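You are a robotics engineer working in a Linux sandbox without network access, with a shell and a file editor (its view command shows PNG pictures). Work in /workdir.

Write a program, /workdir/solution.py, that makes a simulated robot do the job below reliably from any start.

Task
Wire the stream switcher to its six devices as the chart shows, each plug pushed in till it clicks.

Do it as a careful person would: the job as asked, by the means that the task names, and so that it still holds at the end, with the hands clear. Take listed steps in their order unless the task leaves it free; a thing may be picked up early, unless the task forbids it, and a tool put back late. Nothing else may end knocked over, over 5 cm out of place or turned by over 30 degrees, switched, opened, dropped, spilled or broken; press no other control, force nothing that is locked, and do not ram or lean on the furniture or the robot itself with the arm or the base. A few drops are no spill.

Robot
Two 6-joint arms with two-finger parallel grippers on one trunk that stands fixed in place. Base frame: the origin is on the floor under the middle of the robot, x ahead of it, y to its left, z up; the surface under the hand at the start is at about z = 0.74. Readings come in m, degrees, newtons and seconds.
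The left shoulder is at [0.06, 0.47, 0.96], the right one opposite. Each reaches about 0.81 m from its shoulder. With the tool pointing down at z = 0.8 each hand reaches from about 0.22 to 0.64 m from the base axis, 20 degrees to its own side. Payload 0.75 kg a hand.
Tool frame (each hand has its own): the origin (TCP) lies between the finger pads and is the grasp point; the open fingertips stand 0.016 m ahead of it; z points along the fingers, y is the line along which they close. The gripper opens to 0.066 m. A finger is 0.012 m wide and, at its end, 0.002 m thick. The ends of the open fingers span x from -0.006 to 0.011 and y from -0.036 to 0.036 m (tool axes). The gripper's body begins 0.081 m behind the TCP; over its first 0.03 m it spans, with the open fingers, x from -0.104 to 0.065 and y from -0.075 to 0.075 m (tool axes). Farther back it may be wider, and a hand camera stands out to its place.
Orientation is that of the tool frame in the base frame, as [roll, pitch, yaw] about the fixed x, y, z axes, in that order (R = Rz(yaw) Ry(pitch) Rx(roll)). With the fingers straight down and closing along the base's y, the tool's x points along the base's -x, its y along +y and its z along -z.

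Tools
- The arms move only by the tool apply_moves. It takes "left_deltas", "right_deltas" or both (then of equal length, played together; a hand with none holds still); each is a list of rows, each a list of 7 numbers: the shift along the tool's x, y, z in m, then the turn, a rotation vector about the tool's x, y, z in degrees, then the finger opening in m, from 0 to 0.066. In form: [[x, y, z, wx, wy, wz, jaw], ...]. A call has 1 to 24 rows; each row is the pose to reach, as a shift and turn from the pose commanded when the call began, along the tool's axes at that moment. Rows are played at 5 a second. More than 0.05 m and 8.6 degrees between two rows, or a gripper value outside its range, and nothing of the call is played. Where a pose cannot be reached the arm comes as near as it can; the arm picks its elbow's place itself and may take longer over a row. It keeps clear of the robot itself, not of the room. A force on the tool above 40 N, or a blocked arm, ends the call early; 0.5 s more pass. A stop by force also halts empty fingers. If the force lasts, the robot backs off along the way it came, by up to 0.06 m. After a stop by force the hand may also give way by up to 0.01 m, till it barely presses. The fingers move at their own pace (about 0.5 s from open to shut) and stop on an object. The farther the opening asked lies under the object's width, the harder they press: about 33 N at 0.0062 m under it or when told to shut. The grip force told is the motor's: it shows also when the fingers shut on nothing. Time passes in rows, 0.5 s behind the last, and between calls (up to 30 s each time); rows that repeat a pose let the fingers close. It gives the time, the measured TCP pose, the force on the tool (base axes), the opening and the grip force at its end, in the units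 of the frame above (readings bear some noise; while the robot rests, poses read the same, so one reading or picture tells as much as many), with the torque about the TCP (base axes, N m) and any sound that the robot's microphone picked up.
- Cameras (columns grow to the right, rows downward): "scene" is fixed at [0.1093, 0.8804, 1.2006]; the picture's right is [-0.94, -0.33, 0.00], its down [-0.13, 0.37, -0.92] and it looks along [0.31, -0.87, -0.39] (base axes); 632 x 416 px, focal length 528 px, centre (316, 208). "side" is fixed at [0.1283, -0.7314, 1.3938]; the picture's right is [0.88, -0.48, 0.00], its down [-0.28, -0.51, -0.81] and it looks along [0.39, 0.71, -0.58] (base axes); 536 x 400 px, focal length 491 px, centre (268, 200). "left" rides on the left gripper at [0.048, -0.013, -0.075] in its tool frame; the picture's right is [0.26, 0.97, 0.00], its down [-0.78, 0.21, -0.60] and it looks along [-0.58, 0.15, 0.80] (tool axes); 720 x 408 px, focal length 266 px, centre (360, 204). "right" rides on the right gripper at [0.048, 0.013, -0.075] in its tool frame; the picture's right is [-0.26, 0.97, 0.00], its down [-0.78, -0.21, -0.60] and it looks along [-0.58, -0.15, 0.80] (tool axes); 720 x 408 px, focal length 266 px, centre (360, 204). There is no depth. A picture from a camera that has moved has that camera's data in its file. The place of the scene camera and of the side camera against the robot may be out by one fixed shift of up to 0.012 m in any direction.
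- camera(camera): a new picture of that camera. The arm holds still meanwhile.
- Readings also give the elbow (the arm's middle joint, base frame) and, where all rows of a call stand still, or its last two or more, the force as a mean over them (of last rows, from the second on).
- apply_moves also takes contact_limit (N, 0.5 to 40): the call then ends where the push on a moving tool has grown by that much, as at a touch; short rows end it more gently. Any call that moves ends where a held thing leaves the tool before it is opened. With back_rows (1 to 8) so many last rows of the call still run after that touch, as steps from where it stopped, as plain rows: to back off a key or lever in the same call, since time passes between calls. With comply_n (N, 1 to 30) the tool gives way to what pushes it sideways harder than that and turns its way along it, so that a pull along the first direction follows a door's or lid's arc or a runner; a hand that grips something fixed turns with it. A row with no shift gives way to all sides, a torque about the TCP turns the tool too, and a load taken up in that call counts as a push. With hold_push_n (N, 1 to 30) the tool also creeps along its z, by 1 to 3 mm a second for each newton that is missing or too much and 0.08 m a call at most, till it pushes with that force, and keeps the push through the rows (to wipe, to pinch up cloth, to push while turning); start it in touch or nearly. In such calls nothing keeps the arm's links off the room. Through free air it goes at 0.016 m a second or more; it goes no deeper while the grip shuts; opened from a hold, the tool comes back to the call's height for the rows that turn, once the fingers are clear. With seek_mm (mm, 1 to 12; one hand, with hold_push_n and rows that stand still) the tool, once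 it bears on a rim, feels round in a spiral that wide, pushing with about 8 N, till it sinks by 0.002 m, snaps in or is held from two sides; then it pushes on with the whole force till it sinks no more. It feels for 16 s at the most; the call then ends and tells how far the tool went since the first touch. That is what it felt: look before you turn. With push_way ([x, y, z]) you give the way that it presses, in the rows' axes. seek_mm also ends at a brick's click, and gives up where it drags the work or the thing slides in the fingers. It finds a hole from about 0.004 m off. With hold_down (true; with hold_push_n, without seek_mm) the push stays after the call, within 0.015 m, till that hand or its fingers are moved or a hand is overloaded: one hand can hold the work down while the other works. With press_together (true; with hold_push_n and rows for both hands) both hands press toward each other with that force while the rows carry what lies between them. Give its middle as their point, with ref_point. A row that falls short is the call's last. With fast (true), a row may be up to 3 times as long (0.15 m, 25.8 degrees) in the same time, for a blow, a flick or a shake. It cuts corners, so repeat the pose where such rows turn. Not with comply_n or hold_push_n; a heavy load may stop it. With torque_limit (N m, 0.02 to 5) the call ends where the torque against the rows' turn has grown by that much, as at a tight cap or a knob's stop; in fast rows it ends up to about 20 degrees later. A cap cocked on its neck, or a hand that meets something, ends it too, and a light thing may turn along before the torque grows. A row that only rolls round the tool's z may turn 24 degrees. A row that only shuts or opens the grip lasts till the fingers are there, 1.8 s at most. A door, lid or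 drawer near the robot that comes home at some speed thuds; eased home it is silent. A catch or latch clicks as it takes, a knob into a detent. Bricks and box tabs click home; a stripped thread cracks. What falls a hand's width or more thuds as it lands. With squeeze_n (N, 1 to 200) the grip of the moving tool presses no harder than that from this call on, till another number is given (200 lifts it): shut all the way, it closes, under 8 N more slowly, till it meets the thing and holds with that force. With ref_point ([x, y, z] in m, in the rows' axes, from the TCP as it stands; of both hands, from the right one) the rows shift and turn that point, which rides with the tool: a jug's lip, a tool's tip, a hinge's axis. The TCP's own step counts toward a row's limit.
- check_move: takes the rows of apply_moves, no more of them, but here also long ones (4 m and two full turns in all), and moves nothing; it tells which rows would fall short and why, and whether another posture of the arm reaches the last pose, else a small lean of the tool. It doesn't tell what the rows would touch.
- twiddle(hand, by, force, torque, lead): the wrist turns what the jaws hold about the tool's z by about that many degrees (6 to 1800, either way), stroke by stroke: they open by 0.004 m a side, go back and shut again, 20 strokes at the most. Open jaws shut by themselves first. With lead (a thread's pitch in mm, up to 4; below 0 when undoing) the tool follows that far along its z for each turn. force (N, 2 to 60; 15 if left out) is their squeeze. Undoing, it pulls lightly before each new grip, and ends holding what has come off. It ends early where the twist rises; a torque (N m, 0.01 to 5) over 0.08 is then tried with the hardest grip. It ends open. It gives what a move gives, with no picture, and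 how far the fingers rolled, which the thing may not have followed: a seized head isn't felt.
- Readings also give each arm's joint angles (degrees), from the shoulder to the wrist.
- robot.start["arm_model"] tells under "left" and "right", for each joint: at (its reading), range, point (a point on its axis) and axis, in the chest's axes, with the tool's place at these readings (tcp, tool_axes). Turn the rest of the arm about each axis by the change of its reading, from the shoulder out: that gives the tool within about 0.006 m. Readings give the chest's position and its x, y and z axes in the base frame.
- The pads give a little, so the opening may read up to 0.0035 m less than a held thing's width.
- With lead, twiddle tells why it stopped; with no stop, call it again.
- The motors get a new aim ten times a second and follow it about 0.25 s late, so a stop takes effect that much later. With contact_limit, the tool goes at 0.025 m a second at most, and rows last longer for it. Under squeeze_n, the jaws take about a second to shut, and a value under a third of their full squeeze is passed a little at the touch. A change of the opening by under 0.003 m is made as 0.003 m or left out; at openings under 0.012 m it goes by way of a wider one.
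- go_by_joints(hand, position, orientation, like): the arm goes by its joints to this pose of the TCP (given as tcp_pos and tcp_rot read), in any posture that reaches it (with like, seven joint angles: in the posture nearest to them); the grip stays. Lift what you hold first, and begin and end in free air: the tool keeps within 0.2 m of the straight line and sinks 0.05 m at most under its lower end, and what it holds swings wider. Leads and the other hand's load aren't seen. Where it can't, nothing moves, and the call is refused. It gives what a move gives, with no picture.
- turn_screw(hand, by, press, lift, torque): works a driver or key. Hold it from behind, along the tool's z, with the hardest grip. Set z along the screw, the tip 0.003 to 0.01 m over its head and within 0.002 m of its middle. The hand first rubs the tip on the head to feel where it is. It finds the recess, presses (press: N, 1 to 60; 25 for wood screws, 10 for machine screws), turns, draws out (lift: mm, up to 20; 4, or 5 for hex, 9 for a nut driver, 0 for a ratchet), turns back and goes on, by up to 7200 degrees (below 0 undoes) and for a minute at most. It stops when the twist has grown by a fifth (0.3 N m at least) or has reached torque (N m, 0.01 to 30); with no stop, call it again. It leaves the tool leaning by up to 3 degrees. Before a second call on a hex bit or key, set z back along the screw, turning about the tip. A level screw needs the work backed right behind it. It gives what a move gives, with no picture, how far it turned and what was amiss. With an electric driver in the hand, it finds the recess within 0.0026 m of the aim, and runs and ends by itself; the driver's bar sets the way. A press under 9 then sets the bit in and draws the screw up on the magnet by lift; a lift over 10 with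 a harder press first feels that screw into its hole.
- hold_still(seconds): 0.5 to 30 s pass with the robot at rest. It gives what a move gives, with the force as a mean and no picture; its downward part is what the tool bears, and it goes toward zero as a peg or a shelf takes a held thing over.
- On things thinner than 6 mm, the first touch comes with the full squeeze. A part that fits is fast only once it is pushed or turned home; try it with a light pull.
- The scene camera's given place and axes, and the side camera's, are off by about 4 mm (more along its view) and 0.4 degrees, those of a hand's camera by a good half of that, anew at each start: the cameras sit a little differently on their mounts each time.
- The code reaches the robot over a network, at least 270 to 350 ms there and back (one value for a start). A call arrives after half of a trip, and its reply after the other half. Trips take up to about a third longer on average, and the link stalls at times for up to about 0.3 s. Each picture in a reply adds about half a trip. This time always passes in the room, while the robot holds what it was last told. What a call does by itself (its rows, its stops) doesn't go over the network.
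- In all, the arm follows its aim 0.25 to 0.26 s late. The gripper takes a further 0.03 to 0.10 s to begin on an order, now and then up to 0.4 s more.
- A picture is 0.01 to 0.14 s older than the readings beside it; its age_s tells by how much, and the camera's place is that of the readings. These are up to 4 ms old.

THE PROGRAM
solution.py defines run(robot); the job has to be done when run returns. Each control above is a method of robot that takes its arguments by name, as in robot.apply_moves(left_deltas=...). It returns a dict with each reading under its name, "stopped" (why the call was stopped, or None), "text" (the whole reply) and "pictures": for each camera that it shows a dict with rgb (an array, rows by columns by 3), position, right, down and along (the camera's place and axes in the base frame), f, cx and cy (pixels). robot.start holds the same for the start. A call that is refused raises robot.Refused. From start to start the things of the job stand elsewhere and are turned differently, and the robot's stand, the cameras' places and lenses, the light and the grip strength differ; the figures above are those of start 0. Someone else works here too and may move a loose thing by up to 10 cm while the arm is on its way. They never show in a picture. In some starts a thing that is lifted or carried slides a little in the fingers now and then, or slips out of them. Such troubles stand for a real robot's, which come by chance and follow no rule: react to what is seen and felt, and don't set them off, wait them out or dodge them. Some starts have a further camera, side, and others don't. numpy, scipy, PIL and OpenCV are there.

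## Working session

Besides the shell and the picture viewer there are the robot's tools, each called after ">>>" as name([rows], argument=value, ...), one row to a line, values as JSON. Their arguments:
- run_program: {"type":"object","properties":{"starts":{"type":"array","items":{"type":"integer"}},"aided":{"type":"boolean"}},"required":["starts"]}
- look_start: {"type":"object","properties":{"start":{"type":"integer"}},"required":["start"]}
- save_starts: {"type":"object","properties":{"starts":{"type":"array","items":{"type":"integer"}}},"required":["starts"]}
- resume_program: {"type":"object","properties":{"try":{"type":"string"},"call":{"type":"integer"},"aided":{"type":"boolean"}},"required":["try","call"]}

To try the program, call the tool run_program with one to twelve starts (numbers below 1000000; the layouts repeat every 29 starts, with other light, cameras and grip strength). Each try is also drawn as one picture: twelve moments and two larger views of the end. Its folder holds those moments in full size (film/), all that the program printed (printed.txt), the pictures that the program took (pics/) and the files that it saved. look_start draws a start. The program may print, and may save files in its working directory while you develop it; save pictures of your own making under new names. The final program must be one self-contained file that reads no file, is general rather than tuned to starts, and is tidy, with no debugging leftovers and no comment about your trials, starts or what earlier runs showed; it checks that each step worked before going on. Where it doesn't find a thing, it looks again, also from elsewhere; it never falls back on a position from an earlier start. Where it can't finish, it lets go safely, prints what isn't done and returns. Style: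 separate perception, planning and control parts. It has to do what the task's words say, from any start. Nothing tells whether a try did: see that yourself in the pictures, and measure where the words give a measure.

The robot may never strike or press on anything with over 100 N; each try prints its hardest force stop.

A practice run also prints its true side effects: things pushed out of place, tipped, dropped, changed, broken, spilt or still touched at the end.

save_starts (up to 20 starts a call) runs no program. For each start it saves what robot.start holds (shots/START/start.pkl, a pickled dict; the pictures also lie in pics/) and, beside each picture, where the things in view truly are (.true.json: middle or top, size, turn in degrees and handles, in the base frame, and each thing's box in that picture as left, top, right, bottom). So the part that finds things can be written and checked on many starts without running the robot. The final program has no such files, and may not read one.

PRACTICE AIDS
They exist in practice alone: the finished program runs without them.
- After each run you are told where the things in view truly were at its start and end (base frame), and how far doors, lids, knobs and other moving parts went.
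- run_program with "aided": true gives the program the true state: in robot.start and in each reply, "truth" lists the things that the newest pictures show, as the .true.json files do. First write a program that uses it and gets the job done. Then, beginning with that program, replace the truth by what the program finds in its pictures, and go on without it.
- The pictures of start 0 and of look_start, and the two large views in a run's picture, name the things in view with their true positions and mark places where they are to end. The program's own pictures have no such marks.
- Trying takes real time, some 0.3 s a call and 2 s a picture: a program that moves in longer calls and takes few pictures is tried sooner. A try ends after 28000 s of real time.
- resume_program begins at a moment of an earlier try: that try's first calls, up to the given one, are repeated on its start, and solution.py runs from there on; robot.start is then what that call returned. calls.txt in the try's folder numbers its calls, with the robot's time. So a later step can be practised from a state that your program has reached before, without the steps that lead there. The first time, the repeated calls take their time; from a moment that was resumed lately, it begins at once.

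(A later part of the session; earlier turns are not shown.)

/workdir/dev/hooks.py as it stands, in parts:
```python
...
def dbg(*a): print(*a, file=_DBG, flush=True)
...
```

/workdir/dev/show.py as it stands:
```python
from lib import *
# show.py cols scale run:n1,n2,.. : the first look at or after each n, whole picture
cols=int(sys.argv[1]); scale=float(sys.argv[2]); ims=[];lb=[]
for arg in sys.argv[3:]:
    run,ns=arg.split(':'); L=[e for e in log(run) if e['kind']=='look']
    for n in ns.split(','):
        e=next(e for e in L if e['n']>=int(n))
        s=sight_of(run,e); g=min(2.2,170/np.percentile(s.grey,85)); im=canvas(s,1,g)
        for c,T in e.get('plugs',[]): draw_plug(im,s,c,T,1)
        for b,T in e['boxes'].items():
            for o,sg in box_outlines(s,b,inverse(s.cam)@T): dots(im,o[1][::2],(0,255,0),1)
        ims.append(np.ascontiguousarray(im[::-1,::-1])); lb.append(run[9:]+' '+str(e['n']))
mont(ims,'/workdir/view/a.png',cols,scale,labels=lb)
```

>>> run_program(starts=[24,1,2,3,5,8,15,4])

```text
start 24: the program ran to its end; ended at 617 s after 400 calls; force stops 0; side effects: none; picture: runs/016_start24/film.png
truly, at the start (base frame, m): yellow lead middle [0.303, 0.326, 0.743]; yellow plug middle [0.422, 0.37, 0.746], turned -85.0 degrees; yellow plug middle [0.427, 0.301, 0.746], turned -85.0 degrees; red lead middle [0.265, 0.07, 0.743]; red plug middle [0.387, 0.094, 0.746], turned -95.0 degrees; red plug middle [0.38, 0.024, 0.746], turned -95.0 degrees; purple lead middle [0.254, 0.473, 0.743]; purple plug middle [0.378, 0.525, 0.747], turned -82.0 degrees; purple plug middle [0.387, 0.455, 0.747], turned -83.0 degrees; white lead middle [0.301, 0.248, 0.745]; white plug middle [0.424, 0.229, 0.746], turned -116.0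 degrees; white plug middle [0.394, 0.166, 0.746], turned -115.0 degrees; blue lead middle [0.296, -0.15, 0.743]; blue plug middle [0.418, -0.185, 0.746], turned -121.0 degrees; blue plug middle [0.381, -0.242, 0.746], turned -122.0 degrees; green lead middle [0.27, -0.161, 0.746]
truly, at the end (base frame, m): yellow lead middle [0.303, 0.326, 0.743]; yellow plug middle [0.422, 0.37, 0.746], turned -85.0 degrees; yellow plug middle [0.427, 0.301, 0.746], turned -85.0 degrees; red lead middle [0.351, 0.318, 0.753]; red plug middle [0.492, 0.43, 0.763], turned -90.0 degrees; red plug middle [0.357, 0.12, 0.748], turned -169.0 degrees; purple lead middle [0.337, 0.252, 0.751]; purple plug middle [0.362, 0.445, 0.747], turned -17.0 degrees; purple plug middle [0.493, 0.157, 0.764], turned -90.0 degrees; white lead middle [0.301, 0.248, 0.745]; white plug middle [0.424, 0.229, 0.746], turned -116.0 degrees; white plug middle [0.394, 0.166, 0.746], turned -115.0 degrees; blue lead middle [0.296, -0.15, 0.743]; blue plug middle [0.418, -0.185, 0.746], turned -121.0 degrees; blue plug middle [0.381, -0.242, 0.746], turned -122.0 degrees; green lead middle [0.343, -0.001, 0.746]
Not done: the yellow lead is not clicked into the switcher.
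Not done: the yellow lead is not clicked into the router.
Not done: the red lead is not clicked into the switcher.
Not done: the purple lead is not clicked into the mic.
Not done: the white lead is not clicked into the switcher.
Not done: the white lead is not clicked into the monitor.
Not done: the blue lead is not clicked into the switcher.
Not done: the blue lead is not clicked into the speaker.
Not done: the green lead is not clicked into the power.

start 1: the program ran to its end; ended at 651 s after 436 calls; force stops 0; side effects: none; picture: runs/016_start1/film.png
truly, at the start (base frame, m): yellow lead middle [0.319, 0.2, 0.744]; yellow plug middle [0.438, 0.203, 0.746], turned -106.0 degrees; yellow plug middle [0.433, 0.133, 0.746], turned -107.0 degrees; red lead middle [0.359, -0.12, 0.743]; red plug middle [0.477, -0.08, 0.746], turned -88.0 degrees; red plug middle [0.48, -0.15, 0.746], turned -88.0 degrees; purple lead middle [0.311, 0.301, 0.745]; purple plug middle [0.443, 0.341, 0.747], turned -88.0 degrees; purple plug middle [0.437, 0.271, 0.747], turned -85.0 degrees; white lead middle [0.348, 0.064, 0.743]; white plug middle [0.472, 0.076, 0.746], turned -101.0 degrees; white plug middle [0.459, 0.007, 0.746], turned -101.0 degrees; blue lead middle [0.375, -0.453, 0.743]; blue plug middle [0.48, -0.383, 0.746], turned -72.0 degrees; blue plug middle [0.502, -0.45, 0.746], turned -72.0 degrees; green lead middle [0.362, -0.299, 0.743]
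truly, at the end (base frame, m): yellow lead middle [0.387, 0.001, 0.759]; yellow plug middle [0.431, 0.054, 0.748], turned 147.0 degrees; yellow plug middle [0.534, 0.039, 0.764], turned -90.0 degrees; red lead middle [0.359, -0.12, 0.743]; red plug middle [0.477, -0.08, 0.746], turned -88.0 degrees; red plug middle [0.48, -0.15, 0.746], turned -88.0 degrees; purple lead middle [0.372, 0.038, 0.755]; purple plug middle [0.388, 0.228, 0.747], turned -17.0 degrees; purple plug middle [0.535, -0.045, 0.764], turned -90.0 degrees; white lead middle [0.348, 0.062, 0.743]; white plug middle [0.473, 0.076, 0.746], turned -101.0 degrees; white plug middle [0.459, 0.006, 0.746], turned -98.0 degrees; blue lead middle [0.407, -0.231, 0.749]; blue plug middle [0.535, -0.13, 0.764], turned -89.0 degrees; blue plug middle [0.478, -0.398, 0.746], turned -144.0 degrees; green lead middle [0.362, -0.299, 0.743]
Not done: the yellow lead is not clicked into the router.
Not done: the red lead is not clicked into the switcher.
Not done: the red lead is not clicked into the camera.
Not done: the purple lead is not clicked into the mic.
Not done: the white lead is not clicked into the switcher.
Not done: the white lead is not clicked into the monitor.
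Not done: the blue lead is not clicked into the speaker.
Not done: the green lead is not clicked into the switcher.
Not done: the green lead is not clicked into the power.

start 2: the program ran to its end; ended at 554 s after 364 calls; force stops 0; side effects: none; picture: runs/016_start2/film.png
truly, at the start (base frame, m): yellow lead middle [0.347, 0.16, 0.743]; yellow plug middle [0.456, 0.218, 0.746], turned -80.0 degrees; yellow plug middle [0.476, 0.151, 0.746], turned -79.0 degrees; red lead middle [0.321, -0.1, 0.745]; red plug middle [0.441, -0.06, 0.747], turned -89.0 degrees; red plug middle [0.441, -0.134, 0.746], turned -90.0 degrees; purple lead middle [0.338, 0.238, 0.745]; purple plug middle [0.426, 0.342, 0.747], turned -56.0 degrees; purple plug middle [0.463, 0.281, 0.747], turned -53.0 degrees; white lead middle [0.34, -0.026, 0.743]; white plug middle [0.423, 0.065, 0.746], turned -60.0 degrees; white plug middle [0.462, 0.006, 0.746], turned -60.0 degrees; blue lead middle [0.267, -0.333, 0.742]; blue plug middle [0.389, -0.366, 0.746], turned -121.0 degrees; blue plug middle [0.353, -0.426, 0.746], turned -122.0 degrees; green lead middle [0.365, -0.257, 0.743]
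truly, at the end (base frame, m): yellow lead middle [0.347, 0.16, 0.743]; yellow plug middle [0.456, 0.218, 0.746], turned -79.0 degrees; yellow plug middle [0.476, 0.151, 0.746], turned -79.0 degrees; red lead middle [0.312, -0.145, 0.743]; red plug middle [0.435, -0.115, 0.746], turned -83.0 degrees; red plug middle [0.423, -0.139, 0.746], turned -75.0 degrees; purple lead middle [0.384, 0.051, 0.75]; purple plug middle [0.403, 0.246, 0.747], turned -18.0 degrees; purple plug middle [0.543, -0.039, 0.764], turned -90.0 degrees; white lead middle [0.389, -0.186, 0.747]; white plug middle [0.421, -0.013, 0.746], turned -22.0 degrees; white plug middle [0.533, -0.266, 0.763], turned -92.0 degrees; blue lead middle [0.267, -0.333, 0.742]; blue plug middle [0.389, -0.366, 0.746], turned -121.0 degrees; blue plug middle [0.353, -0.426, 0.746], turned -122.0 degrees; green lead middle [0.389, -0.217, 0.747]
Not done: the yellow lead is not clicked into the switcher.
Not done: the yellow lead is not clicked into the router.
Not done: the red lead is not clicked into the switcher.
Not done: the red lead is not clicked into the camera.
Not done: the purple lead is not clicked into the mic.
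Not done: the white lead is not clicked into the switcher.
Not done: the blue lead is not clicked into the switcher.
Not done: the blue lead is not clicked into the speaker.
Not done: the green lead is not clicked into the power.

start 3: the program ran to its end; ended at 633 s after 408 calls; force stops 0; side effects: none; picture: runs/016_start3/film.png
truly, at the start (base frame, m): yellow lead middle [0.301, 0.224, 0.743]; yellow plug middle [0.413, 0.283, 0.746], turned -78.0 degrees; yellow plug middle [0.427, 0.215, 0.746], turned -78.0 degrees; red lead middle [0.319, -0.032, 0.743]; red plug middle [0.435, 0.012, 0.746], turned -85.0 degrees; red plug middle [0.443, -0.058, 0.746], turned -86.0 degrees; purple lead middle [0.289, 0.384, 0.743]; purple plug middle [0.412, 0.439, 0.747], turned -81.0 degrees; purple plug middle [0.423, 0.37, 0.747], turned -81.0 degrees; white lead middle [0.376, 0.078, 0.743]; white plug middle [0.465, 0.164, 0.746], turned -62.0 degrees; white plug middle [0.498, 0.102, 0.746], turned -62.0 degrees; blue lead middle [0.371, -0.234, 0.743]; blue plug middle [0.495, -0.257, 0.746], turned -114.0 degrees; blue plug middle [0.466, -0.321, 0.746], turned -118.0 degrees; green lead middle [0.295, -0.139, 0.744]
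truly, at the end (base frame, m): yellow lead middle [0.301, 0.224, 0.743]; yellow plug middle [0.413, 0.283, 0.746], turned -76.0 degrees; yellow plug middle [0.427, 0.215, 0.746], turned -78.0 degrees; red lead middle [0.319, -0.032, 0.743]; red plug middle [0.435, 0.012, 0.746], turned -85.0 degrees; red plug middle [0.442, -0.058, 0.746], turned -86.0 degrees; purple lead middle [0.388, 0.17, 0.751]; purple plug middle [0.401, 0.374, 0.747], turned -15.0 degrees; purple plug middle [0.543, 0.061, 0.764], turned -90.0 degrees; white lead middle [0.376, 0.078, 0.743]; white plug middle [0.466, 0.164, 0.746], turned -62.0 degrees; white plug middle [0.498, 0.102, 0.746], turned -62.0 degrees; blue lead middle [0.406, -0.257, 0.747]; blue plug middle [0.495, -0.257, 0.746], turned -114.0 degrees; blue plug middle [0.55, -0.275, 0.764], turned -89.0 degrees; green lead middle [0.378, -0.077, 0.749]
Not done: the yellow lead is not clicked into the switcher.
Not done: the yellow lead is not clicked into the router.
Not done: the red lead is not clicked into the switcher.
Not done: the red lead is not clicked into the camera.
Not done: the purple lead is not clicked into the mic.
Not done: the white lead is not clicked into the switcher.
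Not done: the white lead is not clicked into the monitor.
Not done: the blue lead is not clicked into the switcher.
Not done: the green lead is not clicked into the power.

start 5: the program ran to its end; ended at 646 s after 427 calls; force stops 0; side effects: none; picture: runs/016_start5/film.png
truly, at the start (base frame, m): yellow lead middle [0.375, 0.183, 0.743]; yellow plug middle [0.5, 0.205, 0.746], turned -96.0 degrees; yellow plug middle [0.492, 0.136, 0.746], turned -96.0 degrees; red lead middle [0.354, -0.144, 0.743]; red plug middle [0.478, -0.127, 0.746], turned -98.0 degrees; red plug middle [0.468, -0.196, 0.746], turned -98.0 degrees; purple lead middle [0.351, 0.298, 0.743]; purple plug middle [0.477, 0.345, 0.747], turned -84.0 degrees; purple plug middle [0.483, 0.275, 0.747], turned -84.0 degrees; white lead middle [0.333, 0.062, 0.743]; white plug middle [0.457, 0.076, 0.746], turned -100.0 degrees; white plug middle [0.445, 0.007, 0.746], turned -100.0 degrees; blue lead middle [0.3, -0.428, 0.744]; blue plug middle [0.409, -0.362, 0.746], turned -75.0 degrees; blue plug middle [0.426, -0.431, 0.746], turned -75.0 degrees; green lead middle [0.383, -0.352, 0.743]
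truly, at the end (base frame, m): yellow lead middle [0.375, 0.165, 0.743]; yellow plug middle [0.499, 0.204, 0.746], turned -86.0 degrees; yellow plug middle [0.493, 0.135, 0.746], turned -90.0 degrees; red lead middle [0.366, -0.007, 0.747]; red plug middle [0.406, 0.07, 0.746], turned -81.0 degrees; red plug middle [0.532, 0.001, 0.764], turned -90.0 degrees; purple lead middle [0.384, 0.044, 0.75]; purple plug middle [0.414, 0.232, 0.747], turned -24.0 degrees; purple plug middle [0.543, -0.041, 0.764], turned -90.0 degrees; white lead middle [0.334, 0.062, 0.743]; white plug middle [0.458, 0.077, 0.746], turned -101.0 degrees; white plug middle [0.445, 0.008, 0.746], turned -100.0 degrees; blue lead middle [0.394, -0.399, 0.748]; blue plug middle [0.437, -0.304, 0.746], turned -58.0 degrees; blue plug middle [0.55, -0.375, 0.763], turned -89.0 degrees; green lead middle [0.383, -0.352, 0.743]
Not done: the yellow lead is not clicked into the switcher.
Not done: the yellow lead is not clicked into the router.
Not done: the red lead is not clicked into the camera.
Not done: the purple lead is not clicked into the mic.
Not done: the white lead is not clicked into the switcher.
Not done: the white lead is not clicked into the monitor.
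Not done: the blue lead is not clicked into the switcher.
Not done: the green lead is not clicked into the switcher.
Not done: the green lead is not clicked into the power.

start 8: the program ran to its end; ended at 737 s after 480 calls; force stops 0; side effects: none; picture: runs/016_start8/film.png
truly, at the start (base frame, m): yellow lead middle [0.354, 0.261, 0.744]; yellow plug middle [0.475, 0.296, 0.746], turned -89.0 degrees; yellow plug middle [0.476, 0.227, 0.747], turned -90.0 degrees; red lead middle [0.364, 0.023, 0.743]; red plug middle [0.487, 0.008, 0.746], turned -113.0 degrees; red plug middle [0.46, -0.056, 0.746], turned -113.0 degrees; purple lead middle [0.312, 0.445, 0.743]; purple plug middle [0.446, 0.434, 0.747], turned -110.0 degrees; purple plug middle [0.423, 0.368, 0.747], turned -110.0 degrees; white lead middle [0.357, 0.192, 0.744]; white plug middle [0.478, 0.167, 0.746], turned -118.0 degrees; white plug middle [0.446, 0.105, 0.746], turned -118.0 degrees; blue lead middle [0.351, -0.242, 0.743]; blue plug middle [0.482, -0.253, 0.746], turned -122.0 degrees; blue plug middle [0.445, -0.313, 0.746], turned -122.0 degrees; green lead middle [0.258, -0.162, 0.742]
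truly, at the end (base frame, m): yellow lead middle [0.402, 0.169, 0.745]; yellow plug middle [0.48, 0.293, 0.746], turned -47.0 degrees; yellow plug middle [0.534, 0.145, 0.764], turned -89.0 degrees; red lead middle [0.364, 0.023, 0.743]; red plug middle [0.487, 0.008, 0.746], turned -113.0 degrees; red plug middle [0.46, -0.056, 0.746], turned -113.0 degrees; purple lead middle [0.312, 0.445, 0.743]; purple plug middle [0.446, 0.434, 0.747], turned -110.0 degrees; purple plug middle [0.423, 0.368, 0.747], turned -110.0 degrees; white lead middle [0.488, -0.034, 0.783]; white plug middle [0.421, 0.139, 0.748], turned -151.0 degrees; white plug middle [0.547, -0.164, 0.763], turned -92.0 degrees; blue lead middle [0.351, -0.242, 0.743]; blue plug middle [0.482, -0.253, 0.746], turned -122.0 degrees; blue plug middle [0.445, -0.313, 0.746], turned -122.0 degrees; green lead middle [0.372, -0.065, 0.748]
Not done: the yellow lead is not clicked into the router.
Not done: the red lead is not clicked into the switcher.
Not done: the red lead is not clicked into the camera.
Not done: the purple lead is not clicked into the switcher.
Not done: the purple lead is not clicked into the mic.
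Not done: the white lead is not clicked into the switcher.
Not done: the blue lead is not clicked into the switcher.
Not done: the blue lead is not clicked into the speaker.
Not done: the green lead is not clicked into the power.

start 15: the program ran to its end; ended at 716 s after 466 calls; force stops 0; side effects: none; picture: runs/016_start15/film.png
truly, at the start (base frame, m): yellow lead middle [0.332, 0.247, 0.743]; yellow plug middle [0.454, 0.278, 0.746], turned -92.0 degrees; yellow plug middle [0.452, 0.208, 0.746], turned -92.0 degrees; red lead middle [0.318, -0.056, 0.744]; red plug middle [0.42, 0.026, 0.746], turned -61.0 degrees; red plug middle [0.438, -0.051, 0.747], turned -67.0 degrees; purple lead middle [0.359, 0.398, 0.743]; purple plug middle [0.494, 0.402, 0.747], turned -103.0 degrees; purple plug middle [0.477, 0.334, 0.747], turned -103.0 degrees; white lead middle [0.328, 0.1, 0.743]; white plug middle [0.442, 0.151, 0.746], turned -82.0 degrees; white plug middle [0.452, 0.082, 0.746], turned -82.0 degrees; blue lead middle [0.309, -0.258, 0.743]; blue plug middle [0.43, -0.286, 0.746], turned -117.0 degrees; blue plug middle [0.404, -0.344, 0.746], turned -119.0 degrees; green lead middle [0.331, -0.127, 0.744]
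truly, at the end (base frame, m): yellow lead middle [0.332, 0.246, 0.743]; yellow plug middle [0.454, 0.277, 0.746], turned -89.0 degrees; yellow plug middle [0.452, 0.208, 0.746], turned -92.0 degrees; red lead middle [0.318, -0.056, 0.744]; red plug middle [0.42, 0.026, 0.746], turned -61.0 degrees; red plug middle [0.438, -0.052, 0.746], turned -68.0 degrees; purple lead middle [0.404, 0.175, 0.751]; purple plug middle [0.466, 0.362, 0.747], turned -36.0 degrees; purple plug middle [0.543, 0.062, 0.764], turned -90.0 degrees; white lead middle [0.396, -0.081, 0.751]; white plug middle [0.424, 0.094, 0.746], turned -27.0 degrees; white plug middle [0.547, -0.165, 0.764], turned -90.0 degrees; blue lead middle [0.385, -0.109, 0.752]; blue plug middle [0.535, -0.022, 0.764], turned -90.0 degrees; blue plug middle [0.406, -0.294, 0.746], turned -163.0 degrees; green lead middle [0.331, -0.127, 0.744]
Not done: the yellow lead is not clicked into the switcher.
Not done: the yellow lead is not clicked into the router.
Not done: the red lead is not clicked into the switcher.
Not done: the red lead is not clicked into the camera.
Not done: the purple lead is not clicked into the mic.
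Not done: the white lead is not clicked into the switcher.
Not done: the blue lead is not clicked into the speaker.
Not done: the green lead is not clicked into the switcher.
Not done: the green lead is not clicked into the power.

start 4: the program ran to its end; ended at 490 s after 350 calls; force stops 0; side effects: none; picture: runs/016_start4/film.png
truly, at the start (base frame, m): yellow lead middle [0.326, 0.286, 0.743]; yellow plug middle [0.45, 0.311, 0.746], turned -94.0 degrees; yellow plug middle [0.445, 0.241, 0.746], turned -94.0 degrees; red lead middle [0.332, -0.037, 0.743]; red plug middle [0.454, -0.028, 0.746], turned -100.0 degrees; red plug middle [0.444, -0.094, 0.746], turned -106.0 degrees; purple lead middle [0.37, 0.485, 0.743]; purple plug middle [0.5, 0.453, 0.747], turned -119.0 degrees; purple plug middle [0.467, 0.392, 0.747], turned -119.0 degrees; white lead middle [0.331, 0.082, 0.743]; white plug middle [0.458, 0.115, 0.746], turned -87.0 degrees; white plug middle [0.443, 0.043, 0.746], turned -91.0 degrees; blue lead middle [0.314, -0.329, 0.743]; blue plug middle [0.438, -0.305, 0.746], turned -95.0 degrees; blue plug middle [0.432, -0.374, 0.746], turned -95.0 degrees; green lead middle [0.385, -0.183, 0.743]
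truly, at the end (base frame, m): yellow lead middle [0.383, 0.194, 0.747]; yellow plug middle [0.451, 0.316, 0.746], turned -58.0 degrees; yellow plug middle [0.534, 0.149, 0.764], turned -90.0 degrees; red lead middle [0.402, 0.218, 0.751]; red plug middle [0.541, 0.329, 0.764], turned -88.0 degrees; red plug middle [0.408, 0.021, 0.748], turned -174.0 degrees; purple lead middle [0.401, 0.165, 0.75]; purple plug middle [0.444, 0.357, 0.748], turned -19.0 degrees; purple plug middle [0.543, 0.064, 0.764], turned -90.0 degrees; white lead middle [0.332, 0.083, 0.743]; white plug middle [0.458, 0.115, 0.746], turned -88.0 degrees; white plug middle [0.444, 0.047, 0.746], turned -91.0 degrees; blue lead middle [0.314, -0.329, 0.743]; blue plug middle [0.438, -0.305, 0.746], turned -95.0 degrees; blue plug middle [0.432, -0.374, 0.746], turned -95.0 degrees; green lead middle [0.385, -0.183, 0.743]
Not done: the yellow lead is not clicked into the router.
Not done: the red lead is not clicked into the switcher.
Not done: the purple lead is not clicked into the mic.
Not done: the white lead is not clicked into the switcher.
Not done: the white lead is not clicked into the monitor.
Not done: the blue lead is not clicked into the switcher.
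Not done: the blue lead is not clicked into the speaker.
Not done: the green lead is not clicked into the switcher.
Not done: the green lead is not clicked into the power.
```

```bash
cd /workdir; grep -h "camera reply" -A3 runs/016_start24/dbg.txt | head -8 | cut -c1-400; python3 - <<'E'
import re,glob,numpy as np,collections
num=r'-?\d+\.?\d*'
st=collections.defaultdict(list)
for d in sorted(glob.glob('runs/016*')):
    T=open(d+'/dbg.txt').read().split('\nTRIAL ')[1:]
    for t in T:
        h=t.split('\n')[0]
        if h=='end': continue
        t=t.split('\n==')[0]
        c,f,r=h.split()[:3]
        L=[l for l in t.split('\n') if l.startswith(('    push','    rub','   entered'))]
        i=next((k for k,l in enumerate(L) if 'rub' in l),None)
        ent=next((l for l in L if 'entered' in l),'')
        o=lambda l: np.array(re.findall(num,l[l.index('['):]),float)
        if i is None: res='direct'; b=a=o(L[1] if len(L)>2 else L[0])
        else:
            b,a=o(L[i-1]),o(L[i]); res=('rub' if i==len(L)-2 else 'late') if 'True' in ent else 'FAIL'
        st[f,r].append(res); st[c].append(res)
        print(d[14:],c[0],f,r,res,b[:3],a[:3] if i is not None else '')
for k,v in st.items(): print(k,collections.Counter(v))
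E
dev/sum.sh -b 016 | grep -v gaps | cut -c1-250
```

```text
camera reply ['stopped', 'text', 'taken', 'pictures'] taken
  look 2 {}  
  #3 t4 rg [ 299.6 -328.6  974.8] F[6.0, 4.9, 2.2] w66.1  
  look 4 {}  
1 b f6 r2.5 direct [0.6 0.1 0.2] 
1 b f3 r2.5 direct [ 2.1 -0.2  0.1] 
1 b f6 r2.5 FAIL [-0.2  3.  -1.9] [ 0.3  3.1 -1.5]
1 b f6 r2.5 direct [ 1.8 -0.   0.6] 
1 b f6 r1.5 direct [ 1.8 -0.5  0.3] 
1 b f6 r2.5 late [ 1.6 -0.6  0.8] [10.1 -6.   1.4]
1 y f3 r1.5 late [ 1.  -0.3  1.3] [3.1 0.3 0.9]
1 y f3 r1.5 FAIL [-1.4 -4.2 -1.2] [-0.3 -2.8 -2. ]
1 y f3 r2.5 late [ 1.5  0.1 -0.4] [ 2.3  0.2 -0.3]
1 y f3 r2.5 FAIL [-0.7 -2.9  0.2] [-1.  -2.5 -1.8]
1 y f6 r1.5 rub [ 1.4  0.2 -0. ] [ 5.2  0.4 -0.2]
1 y f3 r2.5 FAIL [-1.3 -3.  -1.6] [-0.2 -1.6 -2.5]
1 p f3 r1.5 rub [ 0.2 -0.5 -1.4] [ 4.1 -0.6  0.3]
1 p f3 r2.5 direct [ 3.6 -0.3 -0.1] 
1 p f3 r1.5 rub [-0.7  2.  -0.5] [ 4.7 -0.6  0.3]
1 p f6 r2.5 direct [ 1.1 -0.1 -0.7] 
1 p f6 r2.5 rub [ 0.5  1.1 -1.8] [10.  -1.4  2.5]
1 p f6 r1.5 rub [ 1.7  1.4 -1.5] [ 8.7 -1.   0.5]
15 w f3 r1.5 late [ 0.   0.5 -0.3] [ 0.5  0.1 -0.9]
15 w f3 r1.5 late [ 0.3  0.4 -1.5] [ 1.1  0.2 -1.4]
15 w f6 r1.5 FAIL [-1.1  4.  -2.4] [-1.   3.3 -1.6]
15 w f3 r2.5 FAIL [-1.1  1.6 -2.5] [ 0.6  0.4 -2.6]
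15 w f6 r1.5 FAIL [-1.7  5.2 -0.9] [-1.7  5.3 -0.1]
15 w f6 r2.5 late [ 0.5  0.4 -0.2] [ 2.4 -0.4  0. ]
15 p f3 r1.5 direct [ 2.5  1.  -0.3] 
15 p f6 r1.5 direct [ 2.2  1.  -0.4] 
15 p f6 r1.5 rub [ 1.6 -0.4 -1.3] [10.2  0.9  0.3]
15 p f6 r2.5 rub [ 0.3 -2.   1. ] [10.1  1.3  2.2]
15 p f3 r2.5 rub [ 1.5 -0.4 -2. ] [ 8.6  0.4 -0. ]
15 p f3 r1.5 direct [ 1.7 -0.8 -1.1] 
15 b f3 r2.5 late [ 1.  -0.  -1.1] [ 2.8 -0.3 -1.3]
15 b f3 r1.5 direct [ 2.3  0.1 -1.5] 
15 b f6 r1.5 rub [ 1.3 -0.5 -0.8] [ 6.  -0.7 -0.2]
15 b f3 r1.5 direct [ 2.4 -0.1 -0.5] 
15 b f3 r2.5 direct [ 3.  -0.1 -0.8] 
15 b f3 r1.5 FAIL [ 0.1  3.3 -1.3] [ 0.1  2.9 -1.5]
2 w f3 r2.5 late [ 1.4 -0.2 -1.7] [ 1.6 -0.2 -1.9]
2 g f3 r1.5 late [1.6 0.2 0.8] [2.3 0.  0.5]
2 g f6 r1.5 rub [ 0.3 -0.  -2.2] [ 3.5 -0.1 -0.5]
2 g f3 r2.5 late [0.3 2.2 0. ] [ 1.8  0.2 -0.2]
2 g f6 r1.5 late [ 1.4 -0.   0.2] [ 2.7 -0.   0.2]
2 g f6 r1.5 FAIL [-0.4  3.5 -1. ] [-0.3  3.4 -0.7]
2 g f3 r2.5 late [1.8 0.4 0.6] [3.  0.6 0.4]
2 p f3 r2.5 direct [ 3.  -1.5 -0.6] 
2 p f6 r2.5 direct [ 3.  -0.9  1.5] 
2 p f6 r2.5 direct [ 3.2 -1.7 -0.1] 
2 p f6 r1.5 direct [3.3 1.6 0.7] 
2 p f3 r1.5 direct [ 2.5  2.  -1.1] 
2 p f3 r2.5 direct [ 2.8 -1.4 -0.7] 
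24 g f6 r1.5 late [-0.7 -0.1 -1.3] [ 16.8 -10.8   1.3]
24 g f6 r1.5 FAIL [-1.4  4.7  0.9] [-1.4  3.3  2.4]
24 g f6 r2.5 late [-1.2  2.7 -4.5] [-0.3  1.  -0.6]
24 g f6 r1.5 rub [-0.7  1.6 -0.9] [ 3.  -0.5 -0.2]
24 g f3 r2.5 rub [ 0.3  1.4 -2.9] [ 3.  -0.7 -1.4]
24 g f6 r1.5 rub [ 1.6 -0.6 -0.5] [ 4.7 -1.  -0.2]
24 p f3 r1.5 rub [ 1.1 -0.4  1.2] [ 4.8 -0.2  0.7]
24 p f3 r1.5 rub [ 0.3 -0.7 -1.3] [ 6.  -0.4  0.9]
24 p f3 r2.5 direct [0.2 0.6 0.2] 
24 p f6 r2.5 direct [ 2.5 -0.7  0.9] 
24 p f6 r1.5 direct [ 5.1 -1.4  0.8] 
24 p f6 r1.5 direct [ 2.3 -1.3  1. ] 
24 r f6 r1.5 rub [ 0.9 -0.8  1.1] [ 3.4 -0.9  1.3]
24 r f6 r1.5 direct [ 0.7 -0.1  1.3] 
24 r f3 r1.5 FAIL [-1.8  1.5 -5.1] [-1.8  1.5 -4.6]
24 r f6 r1.5 rub [ 1.6 -0.4  2. ] [ 3.2 -0.5  2.1]
24 r f3 r2.5 FAIL [-1.7 -2.3 -3.5] [-1.7 -2.4 -3.5]
24 r f6 r2.5 FAIL [-1.9  0.8 -5.2] [-1.8  0.8 -5.1]
3 p f6 r2.5 rub [ 1.4 -1.3 -0.7] [ 8.5 -0.1  0.3]
3 p f3 r2.5 rub [ 1.5 -1.6 -0.4] [ 6.9 -0.1  0.3]
3 p f3 r2.5 direct [ 1.7 -0.8 -1. ] 
3 p f3 r2.5 rub [ 0.9 -1.9 -0.5] [ 6.6 -0.4  0.4]
3 p f3 r2.5 rub [-0.1 -2.8 -2.4] [ 6.3 -0.4 -0. ]
3 p f6 r2.5 rub [ 1.8 -1.   0.9] [ 6.1 -0.4  0.7]
3 g f6 r2.5 rub [-0.4  0.1 -2. ] [ 3.2 -1.  -0. ]
3 g f6 r2.5 rub [-0.1  1.1 -1.1] [ 3.6 -1.2 -0.2]
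3 g f3 r1.5 late [ 0.8 -1.   0.3] [ 1.5 -1.1  0.1]
3 g f6 r1.5 rub [ 0.9 -1.1  0. ] [ 3.4 -1.3 -0. ]
3 g f6 r1.5 FAIL [-0.7  4.3 -1.8] [-0.6  3.8 -0.7]
3 g f6 r1.5 FAIL [-0.9  4.1 -1. ] [-0.8  4.3 -1. ]
3 b f3 r2.5 FAIL [ 1.2  3.7 -3.5] [ 1.3  3.3 -2.8]
3 b f6 r1.5 direct [ 2.7 -0.9 -0.4] 
3 b f6 r1.5 direct [ 2.1 -0.8 -0.9] 
3 b f3 r2.5 rub [ 1.5 -0.7 -1.8] [ 4.3 -1.1 -0.5]
3 b f6 r2.5 FAIL [ 0.9  2.4 -4.5] [ 1.   2.6 -4.1]
3 b f6 r2.5 FAIL [ 0.3  1.6 -4.4] [ 0.5  1.4 -3.9]
4 r f3 r1.5 late [-0.4 -1.1  0.2] [ 1.3 -0.6  0.4]
4 r f6 r1.5 late [ 0.1 -0.2  0.4] [ 2.2 -0.8  1.1]
4 p f6 r2.5 late [ 0.6 -2.9 -1.9] [ 1.  -2.5 -1.9]
4 p f3 r1.5 late [ 0.2 -2.8 -0.8] [ 0.4 -1.5 -0.5]
4 p f3 r2.5 direct [ 3.2  0.9 -0.7] 
4 p f6 r1.5 direct [ 2.9  0.9 -1.1] 
4 p f6 r2.5 rub [ 0.7 -1.1 -2. ] [ 9.6  1.6 -0.4]
4 p f3 r2.5 rub [ 0.9 -1.  -1.3] [ 7.   1.1 -0.4]
4 y f6 r2.5 FAIL [-0.3 -4.6 -1.6] [-0.2 -4.7 -1.4]
4 y f6 r2.5 direct [ 2.3 -0.1 -0. ] 
4 y f6 r1.5 direct [ 2.  -0.3  0.4] 
4 y f6 r1.5 direct [ 2.1  0.  -0.1] 
4 y f6 r1.5 direct [2.3 0.  0.6] 
4 y f3 r1.5 FAIL [-0.  -2.3 -3. ] [ 0.  -2.2 -3.1]
5 r f6 r2.5 late [-2.  -2.8 -0.6] [ 0.4 -0.3  0.8]
5 b f3 r1.5 late [ 0.4  1.4 -1.2] [ 2.  -0.1 -0.4]
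5 b f3 r1.5 FAIL [-0.1 -1.3 -2. ] [ 0.  -1.2 -2.1]
5 b f6 r2.5 direct [ 0.8 -1.4 -0.5] 
5 b f3 r1.5 FAIL [-0.9  0.5 -3.6] [-0.8  0.6 -3.7]
5 b f6 r2.5 direct [ 1.2 -0.8 -0. ] 
5 b f6 r1.5 rub [ 0.7 -1.2 -1.4] [ 6.6 -0.6  0.4]
##### 016_start1 snaps 2 steps 4  real 889 cpu 36 calls 436
#41 switcher b(495,-385,16) z746 r lean19| h1.6 h1 h0.3 h1.8 h1.6 h0.8 h0 SNAP17
#162 switcher y(456,124,-17) z746 l| h2 h0.2 h0.5 h1.4 h0.3 h-1.4 h0 SNAP22
#318 switcher p(437,-49,-22) z747 s0.98 r| h-1.4 h0.3 h0.7 h0.8 h-1.5 h-1.4 h0 !! #431 STOP the arm was blocked; the commanded pose is now th !! #431 left in [22.9 -1.5  0.6][-0.   0.3 -0.4]
##### 016_start15 snaps 3 steps 4  real 933 cpu 40 calls 466
#63 monitor w(407,-41,-14) z746 s0.95 r back24| h0.6 h-1.6 h0.3 h-1.5 h0.2 h1 h0 SNAP17
#213 switcher p(480,334,-13) z747 l lean16| h0.5 h0.9 h-2 h1.4 h-1.5 h-1.2 h0 SNAP39
#343 switcher b(438,-291,-27) z746 r| h1.1 h1.5 h1.4 h1 h-1.1 h0.3 h0 SNAP27
##### 016_start2 snaps 2 steps 4  real 753 cpu 35 calls 364
#41 monitor w(477,15,30) z745 r| h-1.1 !! #79 left in [3.5 0.4 1. ][ 0.1 -5.3 -0.5]
#84 switcher g(505,-256,-14) z746 r back24 gap4 pull17| h1.2 h-1.5 h1.4 h0.9 h0.4 h1.5 h0 SNAP19
#242 switcher p(467,-62,-23) z747 s0.98 r| h0.1 h1.9 h0.4 h0.9 h-1.3 h-1.3 h0 SNAP25
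##### 016_start24 snaps 3 steps 3  real 839 cpu 35 calls 400
#39 switcher g(379,-58,30) z746 r lean40 back24| h0.7 h1 h-1.8 h0.5 h-1.7 h1.4 h0 SNAP25
#171 switcher p(392,459,8) z747 l lean13| h1.7 h-1.6 h0.6 h0.8 h0.6 h2 h0 SNAP28
#293 camera r(406,95,-4) z746 l lean19| h1.7 h1.4 h-1.3 h1.9 h0 h-1.5 h0 SNAP19
##### 016_start3 snaps 3 steps 3  real 846 cpu 36 calls 408
#39 switcher p(434,365,11) z747 l| h0.7 h0.2 h-1.4 h0.2 h-1 h1.8 h0 SNAP27
#167 switcher g(434,-110,-1) z747 r| h-1.5 h0.3 h1.9 h0.4 h0.4 h1 h0 SNAP22
#293 speaker b(485,-327,-29) z746 r| h0.6 h1.9 h-1.5 h-1.6 h-1.5 h-1 h0 SNAP21
##### 016_start4 snaps 3 steps 3  real 726 cpu 30 calls 350
#39 camera r(471,-30,-10) z746 l lean25| h-1 h1.9 SNAP4
#100 switcher p(474,390,-27) z747 l lean19| h0.6 h0.9 h0.2 h0.6 h-1.2 h-1.2 h0 SNAP15
#234 switcher y(461,241,-4) z746 l| h0 h0.4 h1.7 h0.7 h2.1 h-1.5 h0 SNAP18
##### 016_start5 snaps 3 steps 7  real 826 cpu 43 calls 427
#104 speaker b(444,-422,15) z746 r lean16| h0.4 h-1.2 h0.9 h-1.4 h0.1 h0.5 h0 SNAP26
#231 spot p(483,282,7) z747 l p(420,-32,0)| !! #256 search purple True
#256 switcher p(422,-47,-25) z747 s0.98 r| !! #278 something holds the plug off its socket
#289 drag p(373,-21,-21) z747 s0.00 l lean25 back0 p(334,2,-15)|
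#304 switcher p(418,-54,-31) z747 s0.89 r lean37| h-1.1 h-1.3 h-1.3 h0 h1.8 h1.3 h0 SNAP18
##### 016_start8 snaps 3 steps 4  real 1072 cpu 40 calls 480
#39 switcher y(496,216,-1) z747 l| h-2 h0.6 h1.1 h1.5 h1.9 h1.8 h0 SNAP17
#189 monitor w(422,-85,-35) z746 s0.95 r| h-1.1 h1.3 h1.3 h1 h-1.1 h1.4 h0 SNAP32
#346 switcher g(395,-113,7) z747 r| h1.2 h0.5 h-1 h-2.2 h1.1 h-1.6 h0 SNAP27Traceback (most recent call last):
  File "<stdin>", line 15, in <module>
IndexError: list index out of range
```

```bash
cd /workdir; awk '/^== #256/,/^== #304/' runs/016_start5/dbg.txt | cut -c1-170; cd dev; python3 show.py 3 0.8 016_start5:256,265,269,273,277,288,292,297,303
```

```text
== #256 switcher p(422,-47,-25) z747 s0.98 r lean31 back18 gap7 pull0 
  #257 t396 lg [301.8 331.5 974.9] F[6.2, -1.8, 1.5] w65.7  
  #258 t398 rg [355.2 -44.8 900.5] F[-7.2, -9.3, -1.4] w65.7  
  #259 t400 ra [382.5 -28.9 814.2] F[-6.0, -12.5, 1.2] w27.7  
  look 260 {'swi': 1.0, 'mic': 0.98, 'mon': 1.0}  
    sight [422.2 -47.5 745.6][ -0.2   4.  -25.4] s0.89 seen1.00 b-0.14 from [422.3 -46.9 744.9][ -0.4   5.8 -24.6]
  #261 t402 ra [396.1 -32.8 779.1] F[-2.9, -3.7, 2.5] w27.7  
  look 262 {'swi': 0.98, 'mon': 0.92}  
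    sight [422.2 -47.5 745.5][  0.6   4.2 -25.2] s0.81 seen1.00 b-0.07 from [422.2 -47.5 745.6][ -0.2   4.  -25.4]
  #263 t404 ra [395.6 -35.3 771.3] F[0.4, 2.2, 2.2] w27.7  
  #264 t406 ra [403.7 -39.1 758.9] F[-6.3, -10.4, 4.3] w27.7  
  #265 t407 ra [404.4 -38.4 758.8] F[-4.9, -9.3, 2.6] w12.9  
  look 266 {'swi': 0.99}  
    grasped [-10.    0.6  21.3][-179.1  -35.2  178.4] s0.71 b0.04 sd1.0 from [-10.   -0.2  21.8][-179.5  -35.4  179.8]
  #267 t409 ra [402.5 -41.9 778.9] F[4.8, 7.4, -5.2] w12.9  
  look 268 {'swi': 0.99}  held [-10.1   0.6  21.3][-179.3  -35.   178.9] s0.87 b-0.27
  #269 t412 ra [467.  -23.3 805.9] F[-7.0, -11.1, 2.4] w12.9  
  look 270 {'swi': 1.0, 'mic': 1.0, 'mon': 1.0, 'spe': 1.0}  held [-10.1   0.5  21.2][-179.5  -34.8  179.2] s0.86 b0.34
  #271 t414 ra [465.9 -34.9 788.7] F[8.8, 11.4, -4.9] w12.9  
  look 272 {'swi': 1.0} [540.5 -47.9  -2.6] held [-10.1   0.3  21.2][-179.9  -34.6  179.6] s0.93 b0.04
TRIAL purple f3 r1.5 w[ 1.  -0.9]
  #273 t418 ra [487.4 -22.9 774.5] F[-9.7, -10.8, 2.6] w12.9  
  look 274 {'swi': 1.0} [541.  -47.9  -2.5] held [-10.2   0.2  21.1][180.  -34.3 179.8] s1.00 b0.05
  #275 t421 ra [487.  -24.  772.7] F[-7.4, -10.2, 2.8] w12.9  
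  #276 t423 ra [486.7 -22.6 774.4] F[-9.0, -10.7, 3.5] w12.9  
  #277 t425 ra [487.2 -22.5 773.7] F[-8.8, -11.2, 2.6] w12.9  
  #278 t428 ra [486.2 -25.7 770.3] F[-7.1, -8.4, 1.4] w12.9  
!! #278 something holds the plug off its socket
  #279 t430 ra [429.4 -37.5 805.8] F[6.0, 10.5, -5.2] w12.9  
  #280 t431 ra [429.1 -36.9 771.4] F[-5.5, -7.1, 3.9] w12.9  
  #281 t432 ra [431.3 -37.4 759.3] F[-5.8, -8.3, 3.5] w12.9  
  #282 t433 ra [431.4 -36.1 759.8] F[-3.9, -4.4, 2.3] w24.8  
  #283 t435 ra [413.3 -36.7 784.6] F[5.2, 7.9, -5.3] w24.8  
  #284 t437 ra [415.  -39.2 886. ] F[-0.1, -1.1, -5.2] w66.0  
  map y(504,143,0) y(510,210,-2) r(420,75,12) p(418,246,52) p(450,-38,0) w(460,10,-8) w(476,81,-7) b(427,-354,15) g(522,-309,29) g(487,-249,29) | purple 
  #285 t439 rg [379.5 -40.5 898.9] F[-9.8, -11.1, -0.6] w66.0  
  look 286 {'swi': 1.0, 'mon': 0.4}  
  map y(504,143,0) y(510,210,-2) r(420,76,14)* p(453,-41,-13)* p(418,246,52) w(460,10,-8) w(476,81,-7) b(451,-289,38)* g(522,-309,29) g(487,-249,29) | purple 
  #287 t442 rg [ 299.1 -328.3  975.3] F[4.5, 3.9, 1.7] w66.0  
  #288 t444 lg [352.9 238.  903.8] F[-4.5, 4.6, -0.2] w65.7  
  look 289 {'rou': 1.0, 'cam': 1.0, 'mic': 1.0}  
  map y(510,212,4)* y(504,143,0) r(420,76,14)* p(416,246,57)* p(453,-41,-13)* w(460,10,-8) w(476,81,-7) b(451,-289,38)* g(522,-309,29) g(487,-249,29) | purple 
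== #289 drag p(373,-21,-21) z747 s0.00 l lean25 back0 gap7 pull0 p(334,2,-15)
  #290 t449 la [358.7 -18.  814.4] F[-3.5, 10.1, 1.6] w19.8  
  look 291 {'swi': 1.0, 'cam': 1.0}  
  #292 t451 la [365.9 -19.3 773.2] F[-5.4, 8.7, 3.4] w19.8  
  #293 t452 la [372.8 -20.1 759.6] F[-5.3, 10.5, 2.7] w19.8  
  #294 t454 la [373.4 -21.3 759.9] F[-6.2, 9.4, 2.2] w3.0  
  #295 t456 la [334.8   1.4 761.4] F[5.6, -10.1, -4.8] w3.0  
  #296 t457 la [334.4   1.6 761.9] F[5.3, -9.1, -5.0] w24.1  
  #297 t459 la [318.1   8.1 799.4] F[4.1, -9.1, -5.1] w24.1  
  #298 t461 la [314.1   8.7 884.1] F[1.0, 0.2, -3.5] w66.0  
  map y(510,212,4) y(504,143,0) r(420,76,14) p(416,246,57) p(453,-41,-13) w(460,10,-8) w(476,81,-7) b(451,-289,38) g(522,-309,29) g(487,-249,29) | purple 
  #299 t463 lg [301.1 328.9 974.8] F[6.4, -3.8, 0.6] w66.0  
  #300 t465 rg [385.3 -41.6 899.8] F[-8.4, -11.8, -1.3] w66.0  
  look 301 {'swi': 1.0}  
  map y(510,212,4) y(504,143,0) r(420,76,12)* p(418,-54,-31)* p(416,246,57) w(460,10,-8) w(476,81,-7) b(452,-289,37)* g(522,-309,29) g(487,-249,29) | purple 
  #302 t469 rg [ 299.6 -328.3  975.1] F[5.2, 4.3, 0.9] w66.0  
  #303 t470 lg [351.7 236.8 903.6] F[-4.9, 4.9, -1.0] w66.0  
  look 304 {'rou': 1.0, 'cam': 1.0, 'mic': 1.0}  
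  map y(510,211,4)* y(504,143,0) r(420,77,9)* p(418,243,52)* p(418,-54,-31)* w(460,10,-8) w(476,81,-7) b(452,-289,37)* g(522,-309,29) g(487,-249,29) | purple 
== #304 switcher p(418,-54,-31) z747 s0.89 r lean37 back18 gap7 pull0 
```

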